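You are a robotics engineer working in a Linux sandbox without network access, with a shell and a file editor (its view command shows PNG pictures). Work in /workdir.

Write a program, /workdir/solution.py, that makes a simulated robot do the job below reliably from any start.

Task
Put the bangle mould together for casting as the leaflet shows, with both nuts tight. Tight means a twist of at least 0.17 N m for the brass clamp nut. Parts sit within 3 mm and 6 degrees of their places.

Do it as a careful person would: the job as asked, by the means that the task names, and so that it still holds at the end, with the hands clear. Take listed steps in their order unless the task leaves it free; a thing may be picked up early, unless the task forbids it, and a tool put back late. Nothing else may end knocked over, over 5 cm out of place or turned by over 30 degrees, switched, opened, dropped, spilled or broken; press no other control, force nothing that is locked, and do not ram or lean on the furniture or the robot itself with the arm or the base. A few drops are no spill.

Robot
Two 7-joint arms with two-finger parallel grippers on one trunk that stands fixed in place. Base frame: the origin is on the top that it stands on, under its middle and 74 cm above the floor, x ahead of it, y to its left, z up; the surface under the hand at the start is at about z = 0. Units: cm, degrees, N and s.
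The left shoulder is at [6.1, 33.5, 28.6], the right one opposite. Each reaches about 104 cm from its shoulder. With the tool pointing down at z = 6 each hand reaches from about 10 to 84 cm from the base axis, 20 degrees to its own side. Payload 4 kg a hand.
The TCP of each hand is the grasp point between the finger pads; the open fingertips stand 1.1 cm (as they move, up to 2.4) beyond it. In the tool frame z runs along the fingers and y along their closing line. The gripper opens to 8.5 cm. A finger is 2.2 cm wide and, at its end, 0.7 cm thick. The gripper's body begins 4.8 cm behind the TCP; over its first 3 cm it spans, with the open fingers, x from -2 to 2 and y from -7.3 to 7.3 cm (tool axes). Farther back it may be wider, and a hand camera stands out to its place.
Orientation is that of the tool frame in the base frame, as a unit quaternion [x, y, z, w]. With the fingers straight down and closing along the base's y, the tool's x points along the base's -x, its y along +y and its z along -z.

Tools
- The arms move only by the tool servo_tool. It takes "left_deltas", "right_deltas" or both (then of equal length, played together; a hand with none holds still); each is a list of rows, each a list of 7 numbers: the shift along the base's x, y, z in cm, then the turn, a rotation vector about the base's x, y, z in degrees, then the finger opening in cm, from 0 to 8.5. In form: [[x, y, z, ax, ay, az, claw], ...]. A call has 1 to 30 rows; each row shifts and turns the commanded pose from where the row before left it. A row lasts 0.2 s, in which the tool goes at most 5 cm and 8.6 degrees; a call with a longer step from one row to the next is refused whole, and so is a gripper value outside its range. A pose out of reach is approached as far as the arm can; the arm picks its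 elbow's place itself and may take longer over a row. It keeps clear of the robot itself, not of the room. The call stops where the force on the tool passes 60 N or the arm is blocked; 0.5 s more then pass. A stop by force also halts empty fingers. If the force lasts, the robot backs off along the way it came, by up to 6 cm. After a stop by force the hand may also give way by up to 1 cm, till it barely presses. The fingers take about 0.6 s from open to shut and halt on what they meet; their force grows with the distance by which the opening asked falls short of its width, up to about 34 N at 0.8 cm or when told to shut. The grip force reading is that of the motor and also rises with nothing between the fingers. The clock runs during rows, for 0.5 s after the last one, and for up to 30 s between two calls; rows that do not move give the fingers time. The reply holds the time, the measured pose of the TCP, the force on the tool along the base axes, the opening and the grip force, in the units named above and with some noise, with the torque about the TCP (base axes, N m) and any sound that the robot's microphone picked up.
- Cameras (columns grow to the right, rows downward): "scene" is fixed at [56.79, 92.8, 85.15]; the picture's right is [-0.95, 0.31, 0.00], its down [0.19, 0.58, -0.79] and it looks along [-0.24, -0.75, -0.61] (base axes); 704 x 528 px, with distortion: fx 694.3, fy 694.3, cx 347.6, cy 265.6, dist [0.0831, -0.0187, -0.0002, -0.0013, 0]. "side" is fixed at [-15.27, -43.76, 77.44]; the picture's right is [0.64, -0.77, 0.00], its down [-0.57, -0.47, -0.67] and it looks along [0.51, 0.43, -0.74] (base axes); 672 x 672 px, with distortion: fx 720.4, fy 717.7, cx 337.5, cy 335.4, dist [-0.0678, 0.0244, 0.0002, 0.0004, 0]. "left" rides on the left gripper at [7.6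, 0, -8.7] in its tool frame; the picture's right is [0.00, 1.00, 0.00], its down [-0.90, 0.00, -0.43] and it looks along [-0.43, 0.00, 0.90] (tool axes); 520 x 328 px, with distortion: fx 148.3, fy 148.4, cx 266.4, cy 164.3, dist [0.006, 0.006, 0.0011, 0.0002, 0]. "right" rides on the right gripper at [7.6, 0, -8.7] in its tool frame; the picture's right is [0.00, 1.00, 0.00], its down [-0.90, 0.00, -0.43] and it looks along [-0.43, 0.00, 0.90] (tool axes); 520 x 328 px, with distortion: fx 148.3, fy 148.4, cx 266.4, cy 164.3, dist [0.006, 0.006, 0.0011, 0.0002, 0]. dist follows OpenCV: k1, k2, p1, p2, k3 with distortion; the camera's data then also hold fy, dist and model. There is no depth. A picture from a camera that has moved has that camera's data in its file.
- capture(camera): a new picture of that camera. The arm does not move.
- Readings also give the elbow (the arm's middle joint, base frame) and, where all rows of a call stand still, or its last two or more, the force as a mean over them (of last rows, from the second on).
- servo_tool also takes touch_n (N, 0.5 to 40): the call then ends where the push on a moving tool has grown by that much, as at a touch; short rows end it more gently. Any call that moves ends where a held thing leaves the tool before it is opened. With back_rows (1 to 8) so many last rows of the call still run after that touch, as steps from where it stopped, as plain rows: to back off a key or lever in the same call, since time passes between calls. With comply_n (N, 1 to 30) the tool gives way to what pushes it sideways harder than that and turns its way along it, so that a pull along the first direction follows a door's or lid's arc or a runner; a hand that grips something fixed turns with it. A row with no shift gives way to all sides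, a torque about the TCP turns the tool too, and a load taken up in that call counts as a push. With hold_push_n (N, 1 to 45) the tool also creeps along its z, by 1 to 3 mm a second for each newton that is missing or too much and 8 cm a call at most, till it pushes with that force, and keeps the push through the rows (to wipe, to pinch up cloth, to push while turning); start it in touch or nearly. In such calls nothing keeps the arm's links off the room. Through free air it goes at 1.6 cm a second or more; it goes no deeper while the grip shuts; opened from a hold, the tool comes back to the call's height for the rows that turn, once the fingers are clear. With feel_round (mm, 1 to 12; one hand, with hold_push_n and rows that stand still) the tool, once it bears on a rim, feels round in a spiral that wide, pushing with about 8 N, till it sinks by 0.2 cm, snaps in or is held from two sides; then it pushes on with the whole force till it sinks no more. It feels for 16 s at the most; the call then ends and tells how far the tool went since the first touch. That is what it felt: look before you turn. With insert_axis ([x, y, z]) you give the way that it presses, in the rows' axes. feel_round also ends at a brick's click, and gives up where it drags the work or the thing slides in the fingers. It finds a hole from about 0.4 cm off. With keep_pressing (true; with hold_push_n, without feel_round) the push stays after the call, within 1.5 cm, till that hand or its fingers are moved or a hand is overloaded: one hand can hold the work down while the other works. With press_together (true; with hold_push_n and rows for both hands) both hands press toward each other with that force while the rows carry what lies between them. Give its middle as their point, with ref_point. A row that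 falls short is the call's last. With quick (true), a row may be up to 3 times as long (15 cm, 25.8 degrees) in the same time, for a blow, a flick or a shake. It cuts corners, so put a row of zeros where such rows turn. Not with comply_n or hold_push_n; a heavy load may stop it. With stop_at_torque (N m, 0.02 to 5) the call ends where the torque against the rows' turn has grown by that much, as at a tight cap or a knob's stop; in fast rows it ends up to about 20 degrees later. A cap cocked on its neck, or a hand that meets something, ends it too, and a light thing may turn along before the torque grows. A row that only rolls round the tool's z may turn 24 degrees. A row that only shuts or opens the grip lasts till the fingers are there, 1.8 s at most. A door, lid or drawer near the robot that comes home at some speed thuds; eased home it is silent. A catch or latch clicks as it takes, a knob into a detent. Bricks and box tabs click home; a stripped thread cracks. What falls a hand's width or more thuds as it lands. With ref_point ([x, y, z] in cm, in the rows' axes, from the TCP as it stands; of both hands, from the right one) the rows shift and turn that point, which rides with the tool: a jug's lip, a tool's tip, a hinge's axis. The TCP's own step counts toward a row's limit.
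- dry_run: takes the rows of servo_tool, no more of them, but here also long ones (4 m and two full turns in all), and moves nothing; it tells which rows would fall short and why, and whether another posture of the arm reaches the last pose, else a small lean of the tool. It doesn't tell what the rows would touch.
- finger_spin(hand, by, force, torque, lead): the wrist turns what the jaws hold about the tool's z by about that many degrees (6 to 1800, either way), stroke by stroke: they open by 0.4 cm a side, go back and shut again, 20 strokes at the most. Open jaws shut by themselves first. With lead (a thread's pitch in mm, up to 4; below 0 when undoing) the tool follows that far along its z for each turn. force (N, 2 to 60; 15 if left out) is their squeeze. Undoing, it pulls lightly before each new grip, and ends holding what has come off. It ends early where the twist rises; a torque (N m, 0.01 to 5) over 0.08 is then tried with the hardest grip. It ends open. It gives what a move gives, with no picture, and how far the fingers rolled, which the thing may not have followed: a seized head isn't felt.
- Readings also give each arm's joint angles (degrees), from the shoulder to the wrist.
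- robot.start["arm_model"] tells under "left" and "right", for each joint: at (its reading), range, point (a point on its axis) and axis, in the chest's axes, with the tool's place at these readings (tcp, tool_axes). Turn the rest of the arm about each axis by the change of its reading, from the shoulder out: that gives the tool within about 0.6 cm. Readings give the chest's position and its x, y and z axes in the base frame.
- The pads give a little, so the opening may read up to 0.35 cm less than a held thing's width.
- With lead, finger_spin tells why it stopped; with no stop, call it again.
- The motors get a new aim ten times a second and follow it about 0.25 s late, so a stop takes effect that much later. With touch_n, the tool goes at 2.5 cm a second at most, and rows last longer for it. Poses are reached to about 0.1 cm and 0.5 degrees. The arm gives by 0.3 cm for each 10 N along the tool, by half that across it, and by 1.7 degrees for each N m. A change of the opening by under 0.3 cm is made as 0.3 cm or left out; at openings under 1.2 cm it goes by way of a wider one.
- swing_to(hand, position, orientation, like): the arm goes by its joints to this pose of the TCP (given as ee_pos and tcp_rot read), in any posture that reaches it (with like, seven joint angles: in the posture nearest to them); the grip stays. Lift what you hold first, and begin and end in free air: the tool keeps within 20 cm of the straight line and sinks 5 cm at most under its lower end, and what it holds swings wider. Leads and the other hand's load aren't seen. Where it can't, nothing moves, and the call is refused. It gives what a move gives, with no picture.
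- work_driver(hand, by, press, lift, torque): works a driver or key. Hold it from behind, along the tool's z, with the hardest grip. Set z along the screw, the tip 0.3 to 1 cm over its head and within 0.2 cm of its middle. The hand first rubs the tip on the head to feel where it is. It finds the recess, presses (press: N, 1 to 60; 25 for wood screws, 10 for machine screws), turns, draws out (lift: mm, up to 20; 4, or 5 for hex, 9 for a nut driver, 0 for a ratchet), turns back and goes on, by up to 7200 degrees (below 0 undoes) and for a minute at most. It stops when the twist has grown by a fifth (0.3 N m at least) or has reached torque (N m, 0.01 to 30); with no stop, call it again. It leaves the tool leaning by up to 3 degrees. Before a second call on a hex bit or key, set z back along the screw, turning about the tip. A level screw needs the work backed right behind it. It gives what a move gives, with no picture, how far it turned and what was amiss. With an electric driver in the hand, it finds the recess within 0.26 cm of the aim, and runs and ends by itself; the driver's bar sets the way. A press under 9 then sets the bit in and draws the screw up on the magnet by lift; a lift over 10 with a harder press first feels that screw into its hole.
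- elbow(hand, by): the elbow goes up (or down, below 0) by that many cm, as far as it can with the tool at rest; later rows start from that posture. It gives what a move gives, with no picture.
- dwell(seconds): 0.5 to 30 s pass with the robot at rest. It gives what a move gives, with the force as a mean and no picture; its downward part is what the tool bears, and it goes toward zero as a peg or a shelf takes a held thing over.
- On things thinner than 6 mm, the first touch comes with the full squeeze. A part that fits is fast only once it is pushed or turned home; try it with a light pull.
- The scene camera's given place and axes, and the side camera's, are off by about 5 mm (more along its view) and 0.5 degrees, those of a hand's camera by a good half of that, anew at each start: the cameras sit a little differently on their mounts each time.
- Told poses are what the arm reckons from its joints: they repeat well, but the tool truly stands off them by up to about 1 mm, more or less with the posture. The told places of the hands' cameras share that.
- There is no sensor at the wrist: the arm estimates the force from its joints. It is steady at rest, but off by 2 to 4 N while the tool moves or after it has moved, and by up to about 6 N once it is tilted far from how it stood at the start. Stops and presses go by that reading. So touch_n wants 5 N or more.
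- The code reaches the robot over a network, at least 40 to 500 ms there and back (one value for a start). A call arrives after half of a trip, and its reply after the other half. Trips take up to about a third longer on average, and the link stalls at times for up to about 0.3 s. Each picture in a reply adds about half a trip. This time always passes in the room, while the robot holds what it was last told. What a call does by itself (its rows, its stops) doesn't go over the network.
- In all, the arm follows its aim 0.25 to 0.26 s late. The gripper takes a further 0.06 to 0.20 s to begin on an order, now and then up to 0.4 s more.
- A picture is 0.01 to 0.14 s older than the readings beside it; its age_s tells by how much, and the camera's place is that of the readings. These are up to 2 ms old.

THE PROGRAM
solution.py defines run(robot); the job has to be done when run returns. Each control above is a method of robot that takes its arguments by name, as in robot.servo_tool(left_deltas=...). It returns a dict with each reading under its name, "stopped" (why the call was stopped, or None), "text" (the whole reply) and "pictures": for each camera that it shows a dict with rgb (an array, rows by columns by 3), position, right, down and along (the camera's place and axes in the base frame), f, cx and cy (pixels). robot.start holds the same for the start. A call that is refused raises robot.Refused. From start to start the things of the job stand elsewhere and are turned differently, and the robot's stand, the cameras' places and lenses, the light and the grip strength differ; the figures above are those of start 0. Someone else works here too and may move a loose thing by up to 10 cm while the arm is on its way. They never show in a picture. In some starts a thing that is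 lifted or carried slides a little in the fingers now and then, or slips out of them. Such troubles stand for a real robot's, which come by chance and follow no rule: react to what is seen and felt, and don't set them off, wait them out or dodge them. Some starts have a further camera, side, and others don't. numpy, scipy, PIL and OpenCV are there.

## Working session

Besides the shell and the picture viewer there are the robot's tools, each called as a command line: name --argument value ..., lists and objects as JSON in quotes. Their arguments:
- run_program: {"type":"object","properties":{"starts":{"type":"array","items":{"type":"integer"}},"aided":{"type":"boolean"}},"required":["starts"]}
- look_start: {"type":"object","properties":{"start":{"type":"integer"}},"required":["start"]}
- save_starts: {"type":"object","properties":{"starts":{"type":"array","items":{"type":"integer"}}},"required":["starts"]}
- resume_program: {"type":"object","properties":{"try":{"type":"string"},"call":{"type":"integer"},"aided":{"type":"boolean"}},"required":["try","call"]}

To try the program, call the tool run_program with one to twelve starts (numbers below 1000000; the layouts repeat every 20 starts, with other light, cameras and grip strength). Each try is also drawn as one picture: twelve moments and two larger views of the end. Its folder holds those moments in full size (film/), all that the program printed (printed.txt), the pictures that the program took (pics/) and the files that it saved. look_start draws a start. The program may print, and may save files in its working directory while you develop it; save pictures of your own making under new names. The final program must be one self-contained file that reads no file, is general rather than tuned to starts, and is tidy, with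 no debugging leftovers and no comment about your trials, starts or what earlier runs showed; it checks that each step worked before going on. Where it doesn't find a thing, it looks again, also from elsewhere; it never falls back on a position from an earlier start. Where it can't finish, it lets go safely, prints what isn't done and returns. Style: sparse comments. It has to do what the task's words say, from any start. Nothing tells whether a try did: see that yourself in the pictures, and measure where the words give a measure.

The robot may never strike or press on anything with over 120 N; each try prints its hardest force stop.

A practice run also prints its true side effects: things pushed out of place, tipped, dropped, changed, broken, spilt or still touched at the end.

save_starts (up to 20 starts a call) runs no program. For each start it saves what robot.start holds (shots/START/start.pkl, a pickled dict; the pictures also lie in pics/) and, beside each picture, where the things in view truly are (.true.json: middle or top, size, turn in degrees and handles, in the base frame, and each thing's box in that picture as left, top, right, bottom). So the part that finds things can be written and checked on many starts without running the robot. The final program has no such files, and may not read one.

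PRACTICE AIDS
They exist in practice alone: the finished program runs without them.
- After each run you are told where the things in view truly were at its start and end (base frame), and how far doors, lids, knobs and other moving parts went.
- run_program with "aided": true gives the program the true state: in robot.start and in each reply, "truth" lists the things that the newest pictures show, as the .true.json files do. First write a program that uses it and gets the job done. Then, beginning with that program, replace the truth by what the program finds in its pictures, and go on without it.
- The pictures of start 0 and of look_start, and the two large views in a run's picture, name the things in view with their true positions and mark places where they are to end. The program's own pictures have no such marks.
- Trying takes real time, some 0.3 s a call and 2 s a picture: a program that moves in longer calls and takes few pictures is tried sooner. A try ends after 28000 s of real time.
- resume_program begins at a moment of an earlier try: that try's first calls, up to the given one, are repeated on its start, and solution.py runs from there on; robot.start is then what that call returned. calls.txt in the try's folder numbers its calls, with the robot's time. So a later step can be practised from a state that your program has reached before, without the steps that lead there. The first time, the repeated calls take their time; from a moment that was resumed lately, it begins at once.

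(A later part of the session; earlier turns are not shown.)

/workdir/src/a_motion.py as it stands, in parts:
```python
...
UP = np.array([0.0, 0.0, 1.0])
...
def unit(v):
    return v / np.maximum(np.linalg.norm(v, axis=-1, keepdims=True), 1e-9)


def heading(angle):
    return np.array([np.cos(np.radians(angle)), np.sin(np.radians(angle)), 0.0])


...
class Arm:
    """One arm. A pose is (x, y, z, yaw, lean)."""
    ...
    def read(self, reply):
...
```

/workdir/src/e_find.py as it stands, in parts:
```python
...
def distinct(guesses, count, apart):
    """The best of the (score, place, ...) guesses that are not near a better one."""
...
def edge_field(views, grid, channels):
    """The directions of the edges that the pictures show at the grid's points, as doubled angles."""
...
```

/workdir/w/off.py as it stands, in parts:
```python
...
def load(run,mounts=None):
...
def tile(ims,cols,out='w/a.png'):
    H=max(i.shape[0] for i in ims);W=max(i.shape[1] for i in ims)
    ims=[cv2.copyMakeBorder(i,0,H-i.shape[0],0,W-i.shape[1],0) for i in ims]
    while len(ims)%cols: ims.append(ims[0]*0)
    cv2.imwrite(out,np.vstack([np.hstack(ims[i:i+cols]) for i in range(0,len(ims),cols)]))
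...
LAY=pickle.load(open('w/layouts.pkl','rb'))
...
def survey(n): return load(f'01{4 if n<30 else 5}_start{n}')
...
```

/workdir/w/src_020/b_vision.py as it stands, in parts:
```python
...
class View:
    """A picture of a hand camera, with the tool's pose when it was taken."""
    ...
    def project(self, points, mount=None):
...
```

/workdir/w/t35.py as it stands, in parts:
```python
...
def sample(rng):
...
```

View /workdir/w/a.png

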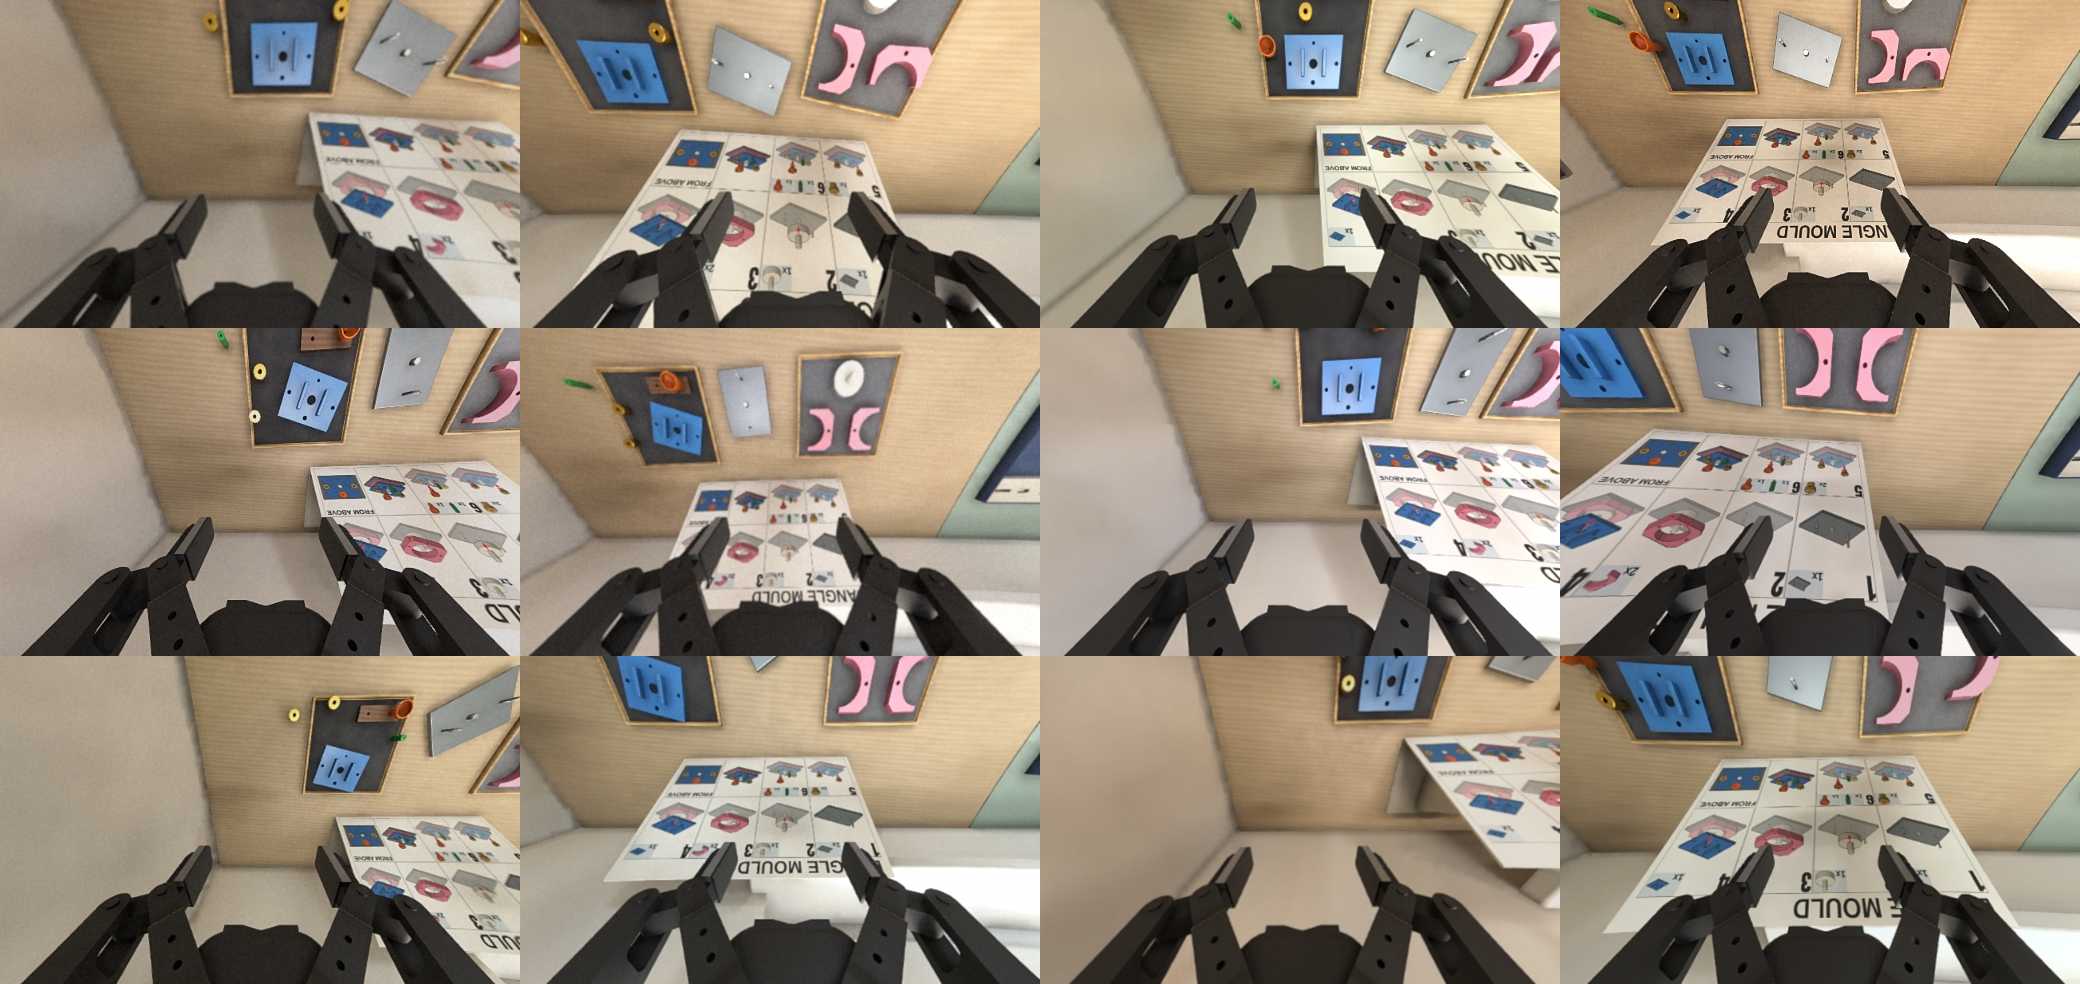

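```bash
cd /workdir; cat > w/t37.py <<'E'
exec(open('w/off.py').read())
from scipy.ndimage import uniform_filter1d
LEAFLET=42.0
def find_leaflet(views):
    """The two ends of the leaflet's foot: the nearest step from wood to paper that is long enough."""
    ys, xs = np.meshgrid(np.arange(-55, 55, 0.25), np.arange(32, 62, 0.25))
    guesses = []
    for slope in np.arange(-0.16, 0.17, 0.01):
        grid, steps, seen = np.stack([xs + slope * ys, ys, 0 * ys], -1), 0, 0
        for view in views:
            pixels = view.project(grid)
            clear = cv2.erode(view.sample(view.clear, pixels), np.ones((7, 7))) > 0.99
            step = gaussian_filter1d(view.sample(view.blue, pixels), 1.2, axis=0, order=1)
            steps, seen = steps + clear * np.clip(step / 0.02 - 1, -1, 1), seen + clear
        score = cv2.blur(steps / np.maximum(seen, 1), (int(4 * LEAFLET), 1))
        for row, column in enumerate(score.argmax(1)):
            guesses.append((score[row, column], grid[row, column], np.array([slope, 1, 0]) * LEAFLET / 2))
    return distinct(guesses,3,6)
for n in list(range(20)):
    s=pickle.load(open(f'shots/{n}/start.pkl','rb'));rob=types.SimpleNamespace(start=s)
    views=[View(Arm(rob,h),s['pictures'][h]) for h in('left','right')]
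    L=[t for t in LAY[n] if t['name']=='leaflet'][0];d=heading(L['yaw']+90);f=np.array(L['centre'])-9.65*d
    t=time.time();g=find_leaflet(views)
    print(n,f[:2].round(1),L['yaw']+90,'|',*[f'{a:.2f} {(p-f)[:2].round(1)} {-np.degrees(v[0]/v[1]):.0f};' for a,p,v in g],'%.1fs'%(time.time()-t))
E
python w/t37.py
```

```text
0 [46.2  7.2] -4.0 | 0.64 [0.  0.3] -3; 0.01 [-19.3 -46.4] -9; 0.00 [-22.4 -62.2] -9; 0.6s
1 [46.6 -9.5] 4.0 | 0.88 [0.1 0.5] 4; 0.03 [ 0.5 -5.5] 7; 0.00 [21.5 52.2] -9; 0.4s
2 [42.6  7.1] 0.0 | 0.64 [-0.1  0.4] -0; 0.00 [-0.2 -5.6] 2; -0.17 [-0.2  9.9] -2; 0.4s
3 [52.  -4.6] 4.0 | 0.26 [ 0.1 -0.2] 4; 0.00 [-26.6  46.1] 9; 0.00 [-25.3  53.3] 9; 0.4s
4 [46.6  6.5] 0.0 | 0.55 [-0.1  0.8] -0; -0.17 [ -0.1 -10.5] -3; -0.24 [ 4.5 -3.2] -6; 0.4s
5 [42. 15.] 0.0 | 0.63 [-0.4  0.2] 1; -0.17 [ -0.2 -10.5] -3; -0.20 [ 22.3 -69.2] 3; 0.4s
6 [52.2 10.1] 2.0 | 0.56 [-0.2  0.4] 2; -0.16 [-25.5 -59.3] -9; -0.19 [-0.1 -7.8] 5; 0.4s
7 [52.3 -5.1] 2.0 | 0.73 [0.1 0.4] 2; -0.06 [ 2.2 -5.6] 9; -0.22 [-18.7  -8.1] 5; 0.4s
8 [52.  -8.4] 3.0 | 0.48 [-0.1  0.2] 3; 0.00 [-25.3  41.9] 9; 0.00 [-23.4  48.7] 9; 0.4s
9 [40.  17.3] -3.0 | 0.78 [-0.4  0.4] -3; 0.07 [-0.7 -6.3] -1; -0.01 [ -1.7 -15.1] -6; 0.4s
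10 [40.9 11. ] 3.0 | 0.39 [0.1 0.5] 3; -0.13 [23.9 19.5] -8; -0.16 [ 3.7 -6. ] -7; 0.4s
11 [43.2  7. ] -1.0 | 0.64 [-0.   0.3] -1; 0.04 [21.  45.5] -3; -0.08 [ -0.3 -11. ] 1; 0.4s
12 [41.4  0. ] -2.0 | 0.60 [-0.4 -0. ] -2; 0.02 [23.5 53.7] -9; -0.11 [ 0.8 -6. ] 3; 0.4s
13 [48.8 -9.1] 1.0 | 0.00 [-22.5  44.8] 9; 0.00 [-21.6  51.6] 9; 0.00 [-21.3  57.8] 9; 0.4s
14 [50.3 -4.5] -2.0 | 0.55 [-0.4 -0.8] -2; -0.14 [-0.5 -8. ] 1; -0.19 [ -0.8 -14.8] 1; 0.4s
15 [40.4 -4.4] -3.0 | 0.68 [-0.1  0.1] -3; 0.19 [24.2 55.6] -4; -0.09 [ 23.8 -40.9] 4; 0.4s
16 [47.2 -0.7] 2.0 | 0.22 [-0.2  1. ] 2; 0.00 [-20.   31.2] 9; 0.00 [-19.2  38.5] 9; 0.4s
17 [46.1 16. ] -2.0 | 0.55 [-0.3  0.2] -2; 0.11 [-21.5 -71. ] -8; -0.19 [-17.1 -66.8] -5; 0.4s
18 [42.4 -0.6] -4.0 | 0.58 [0.1 0.1] -5; 0.08 [ 21.9 -54.4] 9; -0.01 [-0.8 -8.9] -2; 0.4s
19 [39.2  6.7] 1.0 | 0.58 [-0.   0.5] 1; -0.06 [ 0.1 -6.2] -1; -0.15 [ -1.1 -14.7] -3; 0.4s
```

```bash
cd /workdir; cat > w/t37.py <<'E'
exec(open('w/off.py').read())
LEAFLET=42.0
def find_leaflet(views):
    """The two ends of the leaflet's foot: the nearest step from wood to paper that is long enough."""
    ys, xs = np.meshgrid(np.arange(-55, 55, 0.25), np.arange(32, 60, 0.25))
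    guesses = []
    for slope in np.arange(-0.16, 0.17, 0.01):
        grid, steps, seen = np.stack([xs + slope * ys, ys, 0 * ys], -1), 0, 0
        for view in views:
            pixels = view.project(grid)
            clear = cv2.erode(view.sample(view.clear, pixels), np.ones((7, 7))) > 0.99
            step = gaussian_filter1d(view.sample(view.blue, pixels), 1.5, axis=0, order=1)
            steps, seen = steps + clear * np.clip(step / TH - 0.5, -0.5, 1), seen + clear
        score = cv2.blur(steps / np.maximum(seen, 1), (int(4 * LEAFLET), 1))
        for row, column in enumerate(score.argmax(1)):
            guesses.append((score[row, column], grid[row, column], np.array([slope, 1, 0]) * LEAFLET / 2))
    return distinct(guesses,12,3)
TH=float(sys.argv[1])
def starts():
    for n in range(20): yield n,pickle.load(open(f'shots/{n}/start.pkl','rb'))
    done=set()
    for d in sorted(glob.glob('runs/*')):
        n=int(d.split('start')[1])
        if n<20 or n in done or not os.path.exists(d+'/log.pkl') or not os.path.exists(d+'/pics/000_left.png'): continue
        s=pickle.load(open(d+'/log.pkl','rb'))[0][2]
        if s['t']>0: continue
        done.add(n)
        for h in('left','right'): s['pictures'][h]['rgb']=cv2.imread(f'{d}/pics/000_{h}.png')[...,::-1]
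        yield n,s
if __name__=='__main__':
  for n,s in starts():
    rob=types.SimpleNamespace(start=s)
    views=[View(Arm(rob,h),s['pictures'][h]) for h in('left','right')]
    L=[t for t in LAY[n%20] if t['name']=='leaflet'][0];d=heading(L['yaw']+90);f=np.array(L['centre'])-9.65*d
    t=time.time();g=find_leaflet(views);g=g[:1]+[x for x in g[1:] if abs(x[1][0]-g[0][1][0])>2][:1]
    print(n,f[:2].round(1),L['yaw']+90,'|',*[f'{a:.2f} {(p-f)[:2].round(1)} {-np.degrees(v[0]/v[1]):.0f};' for a,p,v in g])
E
python w/t37.py 0.01
```

```text
0 [46.2  7.2] -4.0 | 1.00 [ 0.2 -0.2] -3; 0.35 [3.3 1.6] 7;
1 [46.6 -9.5] 4.0 | 1.00 [-0.2  0.5] 4; 0.36 [ 3.5 -0.8] 3;
2 [42.6  7.1] 0.0 | 1.00 [-0.2  0.2] 1; 0.46 [3.1 2.7] -0;
3 [52.  -4.6] 4.0 | 1.00 [-0.   0.3] 3; 0.34 [3.2 1.8] 3;
4 [46.6  6.5] 0.0 | 1.00 [-0.1  0.8] -0; 0.39 [1.9 4.8] -8;
5 [42. 15.] 0.0 | 1.00 [-0.4  0.5] 1; 0.46 [ 22.7 -68.5] 6;
6 [52.2 10.1] 2.0 | 1.00 [0.  0.4] 2; 0.34 [3.4 3.2] 2;
7 [52.3 -5.1] 2.0 | 1.00 [0.2 0.6] 2; 0.40 [ 4.1 -2.1] 1;
8 [52.  -8.4] 3.0 | 1.00 [0.2 0.7] 3; 0.47 [ -2.3 -11.3] -7;
9 [40.  17.3] -3.0 | 1.00 [-0.1  0.7] -3; 0.39 [2.5 2.2] 5;
10 [40.9 11. ] 3.0 | 1.00 [0.3 0.5] 3; 0.46 [ 23.9 -63.7] 6;
11 [43.2  7. ] -1.0 | 1.00 [0.1 0.5] -2; 0.47 [ 22.2 -60. ] 7;
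12 [41.4  0. ] -2.0 | 0.99 [-0.3  0.5] -3; 0.45 [-2.6 19.5] 7;
13 [48.8 -9.1] 1.0 | 1.00 [0.1 0.6] 1; 0.46 [ 2.4 -6.2] 8;
14 [50.3 -4.5] -2.0 | 1.00 [-0.1 -0.8] -1; 0.41 [ 3.5 -2. ] -2;
15 [40.4 -4.4] -3.0 | 1.00 [0.1 0.6] -4; 0.76 [25.2 59.1] -7;
16 [47.2 -0.7] 2.0 | 1.00 [-0.1  0.5] 3; 0.38 [-5.4 23.7] -1;
17 [46.1 16. ] -2.0 | 1.00 [-0.2  0.7] -3; 0.38 [ 2.9 -0.3] -3;
18 [42.4 -0.6] -4.0 | 1.00 [0.1 0.1] -4; 0.59 [ 21.7 -54.4] 9;
19 [39.2  6.7] 1.0 | 1.00 [-0.1  0.5] 2; 0.50 [ 25.8 -58.2] 7;
20 [46.2  7.2] -4.0 | 1.00 [0.1 0.8] -3; 0.39 [3.1 0.1] -6;
21 [46.6 -9.5] 4.0 | 1.00 [-0.2  0.5] 4; 0.33 [ -4.6 -16.8] -1;
22 [42.6  7.1] 0.0 | 1.00 [-0.   0.2] 1; 0.59 [ 22.2 -59.8] 6;
23 [52.  -4.6] 4.0 | 0.95 [-0.4  0.3] 4; 0.28 [ 4.9 -1.9] -5;
24 [46.6  6.5] 0.0 | 1.00 [-0.   0.8] -1; 0.37 [3.3 0. ] -2;
25 [42. 15.] 0.0 | 1.00 [-0.1  0.5] 1; 0.39 [2.8 3.8] -0;
26 [52.2 10.1] 2.0 | 1.00 [-0.2 -0.8] 3; 0.41 [ 5.8 -2.3] -9;
27 [52.3 -5.1] 2.0 | 1.00 [0.  0.4] 1; 0.34 [ -5.2 -11.6] 1;
28 [52.  -8.4] 3.0 | 1.00 [-0.1  0.2] 2; 0.42 [ -2.1 -11.8] -7;
29 [40.  17.3] -3.0 | 1.00 [0.2 0.4] -3; 0.39 [-2.7 32.7] -3;
30 [40.9 11. ] 3.0 | 1.00 [-0.2  0.8] 3; 0.67 [ 24.6 -65.2] 7;
31 [43.2  7. ] -1.0 | 1.00 [-0.1  0. ] -1; 0.51 [ 23.2 -61.2] 8;
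32 [41.4  0. ] -2.0 | 0.99 [0.4 0.2] -3; 0.49 [22.2 44.2] -9;
33 [48.8 -9.1] 1.0 | 1.00 [-0.3 -0.2] -0; 0.46 [3.8 5.8] 1;
34 [50.3 -4.5] -2.0 | 1.00 [0.1 0.2] -2; 0.34 [3.3 2.5] 9;
35 [40.4 -4.4] -3.0 | 1.00 [-0.   0.9] -3; 0.49 [24.2 58.6] -8;
36 [47.2 -0.7] 2.0 | 1.00 [-0.4  0.5] 2; 0.33 [ -6.3 -32.3] -5;
37 [46.1 16. ] -2.0 | 1.00 [-0.2  0.2] -2; 0.36 [ -5.1 -19.5] 4;
38 [42.4 -0.6] -4.0 | 1.00 [0.1 0.1] -5; 0.50 [ 22.3 -53.6] 9;
39 [39.2  6.7] 1.0 | 1.00 [-0.   0.3] 1; 0.63 [24.9 42.3] -9;
40 [46.2  7.2] -4.0 | 1.00 [0.3 0.1] -3; 0.37 [3.5 3.1] -4;
41 [46.6 -9.5] 4.0 | 1.00 [0.1 0.5] 4; 0.36 [ 4.1 -2.3] 2;
42 [42.6  7.1] 0.0 | 1.00 [0.3 0.2] 1; 0.59 [ 22.9 -62.1] 7;
45 [42. 15.] 0.0 | 1.00 [0.3 0.2] 2; 0.46 [3.4 3.2] 1;
43 [52.  -4.6] 4.0 | 1.00 [0.3 0.3] 3; 0.38 [2.4 9.8] -6;
44 [46.6  6.5] 0.0 | 1.00 [0.4 0.8] -0; 0.38 [3.6 4. ] -1;
49 [40.  17.3] -3.0 | 1.00 [0.2 0.7] -3; 0.45 [ 25.4 -72.3] 7;
51 [43.2  7. ] -1.0 | 1.00 [0.2 0.3] -1; 0.43 [ 22.3 -58.2] 7;
54 [50.3 -4.5] -2.0 | 1.00 [-0.1 -0.3] -2; 0.32 [3.1 2.2] 9;
46 [52.2 10.1] 2.0 | 1.00 [0.2 0.2] 2; 0.31 [5.  4.4] 7;
47 [52.3 -5.1] 2.0 | 0.99 [0.1 0.1] 1; 0.35 [4.7 3.4] 6;
48 [52.  -8.4] 3.0 | 1.00 [-0.2  0.7] 2; 0.41 [ -2.3 -10.8] -6;
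50 [40.9 11. ] 3.0 | 1.00 [-0.2  1. ] 2; 0.43 [ 24.1 -65.2] 6;
52 [41.4  0. ] -2.0 | 1.00 [ 0.1 -0. ] -2; 0.52 [ 22.  -53.8] 9;
```

```bash
cd /workdir; cat > w/t38.py <<'E'
exec(open('w/off.py').read())
WALL=[58,63,53,63,58,53,53,63,67,48,58,53,53,67,58,63,63,53,58,58]
def table_edge(views, sign):
    """How far out to one side the first long, straight edge runs along the top."""
    ys = np.arange(42, 70, 0.25)
    grid = np.stack(np.meshgrid(np.arange(5, 48, 0.25), sign * ys, 0), -1)[:, :, 0]
    along = -edge_field(views, grid, np.eye(3))[..., 0].mean(1)
    return ys,along
for n in range(20,40):
    a,V,log=survey(n);vs=list(V.values())[:6]
    for v in vs: v.arm.mount=np.zeros(6)
    out=[]
    for sign,v in((1,vs[2:3]),(-1,vs[5:6])):
        ys,al=table_edge(v,sign)
        pk=[i for i in range(1,len(ys)-1) if al[i]>=al[i-1] and al[i]>al[i+1] and al[i]>.12]
        out.append(' '.join(f'{ys[i]:.1f}:{al[i]:.2f}' for i in pk))
    print(n,WALL[n-20],'R',out[1],'| L',out[0])
E
python w/t38.py
```

```text
20 58 R 57.8:0.24 59.0:0.23 | L 62.8:0.21
21 63 R  | L 57.5:0.38
22 53 R 50.8:0.14 53.2:0.39 | L 42.8:0.27
23 63 R  | L 59.2:0.34
24 58 R 57.8:0.24 59.0:0.22 | L 63.2:0.23
25 53 R 52.8:0.35 53.8:0.38 | L 42.5:0.17
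26 53 R 53.0:0.34 54.5:0.35 | L 
27 63 R  | L 58.8:0.37
28 67 R  | L 53.5:0.54
29 48 R 47.2:0.40 48.5:0.50 | L 47.2:0.39
30 58 R 58.0:0.23 59.2:0.22 | L 63.5:0.20
31 53 R 52.2:0.34 53.5:0.38 | L 42.8:0.31 43.2:0.32
32 53 R 53.2:0.32 54.2:0.35 | L 
33 67 R  | L 54.2:0.50
34 58 R 59.0:0.20 60.2:0.20 | L 62.2:0.25
35 63 R  | L 58.2:0.36
36 63 R 62.2:0.13 | L 57.5:0.39
37 53 R 52.8:0.30 54.0:0.36 | L 42.5:0.25
38 58 R 56.8:0.26 58.0:0.24 | L 62.2:0.23
39 58 R 57.2:0.24 59.0:0.22 | L 64.0:0.20
```

```bash
cd /workdir; cat > w/t38.py <<'E'
exec(open('w/off.py').read())
WALL=[58,63,53,63,58,53,53,63,67,48,58,53,53,67,58,63,63,53,58,58]
def table_edge(view, sign):
    """How far out to one side the first long, straight edge runs along the top."""
    ys = np.arange(42, 68, 0.25)
    pixels = view.project(np.stack(np.meshgrid(np.arange(8, 48, 0.5), sign * ys, 0), -1)[:, :, 0])
    step = np.linalg.norm(gaussian_filter1d(np.log(view.sample(view.rgb, pixels) + 4), 3, axis=0, order=1), axis=2)
    return ys,np.percentile(np.where(view.sample(view.clear, pixels) > 0.99, step, 1), 25, axis=1)
for n in range(20,40):
    a,V,log=survey(n);vs=list(V.values())[:6]
    for v in vs: v.arm.mount=np.zeros(6)
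    out=[]
    for sign,v in((1,vs[2]),(-1,vs[5])):
        ys,al=table_edge(v,sign)
        pk=[i for i in range(1,len(ys)-1) if al[i]>=al[i-1] and al[i]>al[i+1] and al[i]>.005]
        out.append(' '.join(f'{ys[i]:.1f}:{al[i]:.3f}' for i in pk))
    print(n,WALL[n-20],'R',out[1],'| L',out[0])
E
python w/t38.py
```

```text
20 58 R  | L 59.0:0.006
21 63 R  | L 58.0:0.141
22 53 R 53.8:0.060 | L 43.0:0.009 59.0:0.005
23 63 R 55.5:0.005 56.5:0.006 | L 59.5:0.153
24 58 R 56.2:0.017 | L 
25 53 R 53.8:0.058 56.8:0.013 57.5:0.014 | L 
26 53 R 54.5:0.061 | L 
27 63 R  | L 59.0:0.165
28 67 R  | L 54.0:0.152 57.5:0.014 58.0:0.016 59.2:0.011
29 48 R 45.8:0.013 48.5:0.048 52.2:0.006 52.8:0.006 53.2:0.006 55.2:0.005 56.0:0.005 | L 42.8:0.005 43.5:0.007 46.2:0.045 46.8:0.045 47.8:0.062
30 58 R 56.2:0.013 | L 
31 53 R 53.8:0.052 | L 43.0:0.009 43.8:0.019
32 53 R 54.8:0.058 56.8:0.019 | L 
33 67 R 56.8:0.006 | L 54.5:0.147 58.0:0.047
34 58 R 56.8:0.015 | L 
35 63 R 55.5:0.005 56.0:0.005 | L 58.8:0.138
36 63 R  | L 58.0:0.149
37 53 R 54.2:0.053 | L 58.5:0.005
38 58 R 58.0:0.067 | L 
39 58 R  | L 59.8:0.007
```

```bash
cd /workdir; cat > w/t38.py <<'E'
exec(open('w/off.py').read())
WALL=[58,63,53,63,58,53,53,63,67,48,58,53,53,67,58,63,63,53,58,58]
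def table_edge(views, sign):
    """How far out to one side the first long, straight edge runs along the top."""
    ys = np.arange(42, 66, 0.25)
    grid = np.stack(np.meshgrid(np.arange(3, 48, 0.5), sign * ys, 0), -1)[:, :, 0]
    steps, seen = 0, 0
    for view in views:
        pixels = view.project(grid)
        clear = cv2.erode(view.sample(view.clear, pixels), np.ones((9, 1))) > 0.99
        logs = np.log(view.sample(view.rgb, pixels) + 4)
        steps, seen = steps + clear * np.linalg.norm(gaussian_filter1d(logs, 3, axis=0, order=1), axis=2), seen + clear
    return ys, ((steps < 0.02 * seen).mean(1))
for n in range(20,40):
    a,V,log=survey(n);vs=list(V.values())[:6]
    for v in vs: v.arm.mount=np.zeros(6)
    out=[]
    for sign in (1,-1):
        ys,al=table_edge(vs,sign)
        out.append(''.join(str(min(9,int(a*10))) for a in al[::2])+' %.1f'%ys[np.r_[al[:-1]<.15,True].argmax()])
    print(n,WALL[n-20],'R',out[1],'| L',out[0])
E
python w/t38.py
```

```text
20 58 R 999989999999999999999999999975222000004899999999 58.2 | L 999999999999999999999999999999999999999960000059 62.5
21 63 R 999999999999999999999999999999999999975310000009 62.2 | L 999999999999999999999999999999500000794444444455 57.5
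22 53 R 999999999999999997540000000389999999999999999999 52.0 | L 964558999999999999999999999999999999999999999999 65.8
23 63 R 988889999999999999999999999999999999999643120001 63.0 | L 999999999999999999999999999999996000006965555566 58.5
24 58 R 999999999999999999999999999976510000005999999999 57.8 | L 999999999999999999999999999999999999999993000029 62.8
25 53 R 999999999999999999753100000058999999999999999999 52.5 | L 978899999999999999999999999999999999999999999999 65.8
26 53 R 999999999999999999841000000017999999999999999999 52.0 | L 999999999999999999999999999999999999999999999999 65.8
27 63 R 999999999999999999999999999999999999999863210000 63.2 | L 999999999999999999999999999999770000069555555559 58.0
28 67 R 988888888899999999999999999999999999999999999999 65.8 | L 999999999999999999999400002665445555555558899999 52.8
29 48 R 999999985310000000699999999999999999999999999999 47.2 | L 976664444445568999999999999999999999999999999999 65.8
30 58 R 999999999999999999999999999997541000004799999999 58.0 | L 999999999999999999999999999999999999999997000008 63.0
31 53 R 999999999999999997531000000789999999999999999999 52.0 | L 954566789999999999999999999999999999999999999999 65.8
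32 53 R 999999999999999999852000000028999999999999999999 52.5 | L 999999999999999999999999999999999999999999999999 65.8
33 67 R 988888888899999999999999999999999999999999999999 65.8 | L 999999999999999999996630000086433344444444678999 53.2
34 58 R 999999999999999999999999999998643200000169999999 58.8 | L 999999999999999999999999999999999999999620000299 62.2
35 63 R 988888899999999999999999999999999999999754320002 63.8 | L 999999999999999999999999999999960000098333333357 57.8
36 63 R 988898999999999999999999999999999999997620000006 62.2 | L 999999999999999999999999999999200004944444444455 57.2
37 53 R 999999999999999997410010000179999999999999999999 51.8 | L 977778999999999999999999999999999999999999999999 65.8
38 58 R 999999999999999999999999999963110000158999999999 57.2 | L 999999999999999999999999999999999999999620000599 62.2
39 58 R 999999999999999999999999999874300000048999999999 57.2 | L 999999999999999999999999999999999999999999300003 63.2
```

```bash
cd /workdir; cat > w/t39.py <<'E'
import sys;sys.argv=['','0.01']
exec(open('w/t37.py').read().replace("if __name__=='__main__'","if 0"))
ims=[]
for n in (2,13,19,6):
    s=pickle.load(open(f'shots/{n}/start.pkl','rb'));rob=types.SimpleNamespace(start=s)
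    views=[View(Arm(rob,h),s['pictures'][h]) for h in('left','right')]
    _,p,d=find_leaflet(views)[0];back=np.cross(unit(d),UP)
    for v in views:
        im=cv2.resize(v.rgb[...,::-1].astype(np.uint8),None,fx=2,fy=2)
        for e in(p-d,p+d):
            for t in np.linspace(0,1,14):
                for q,c in((e+t*(13.3*back+26.5*UP),(255,0,255)),(e+t*19.3*back,(255,0,0))): cv2.circle(im,tuple((v.project(q)*2).astype(int).tolist()),2,c,-1)
        ims.append(im[:560])
tile(ims[:6],2)
E
python w/t39.py
```

```text
(no output)
```

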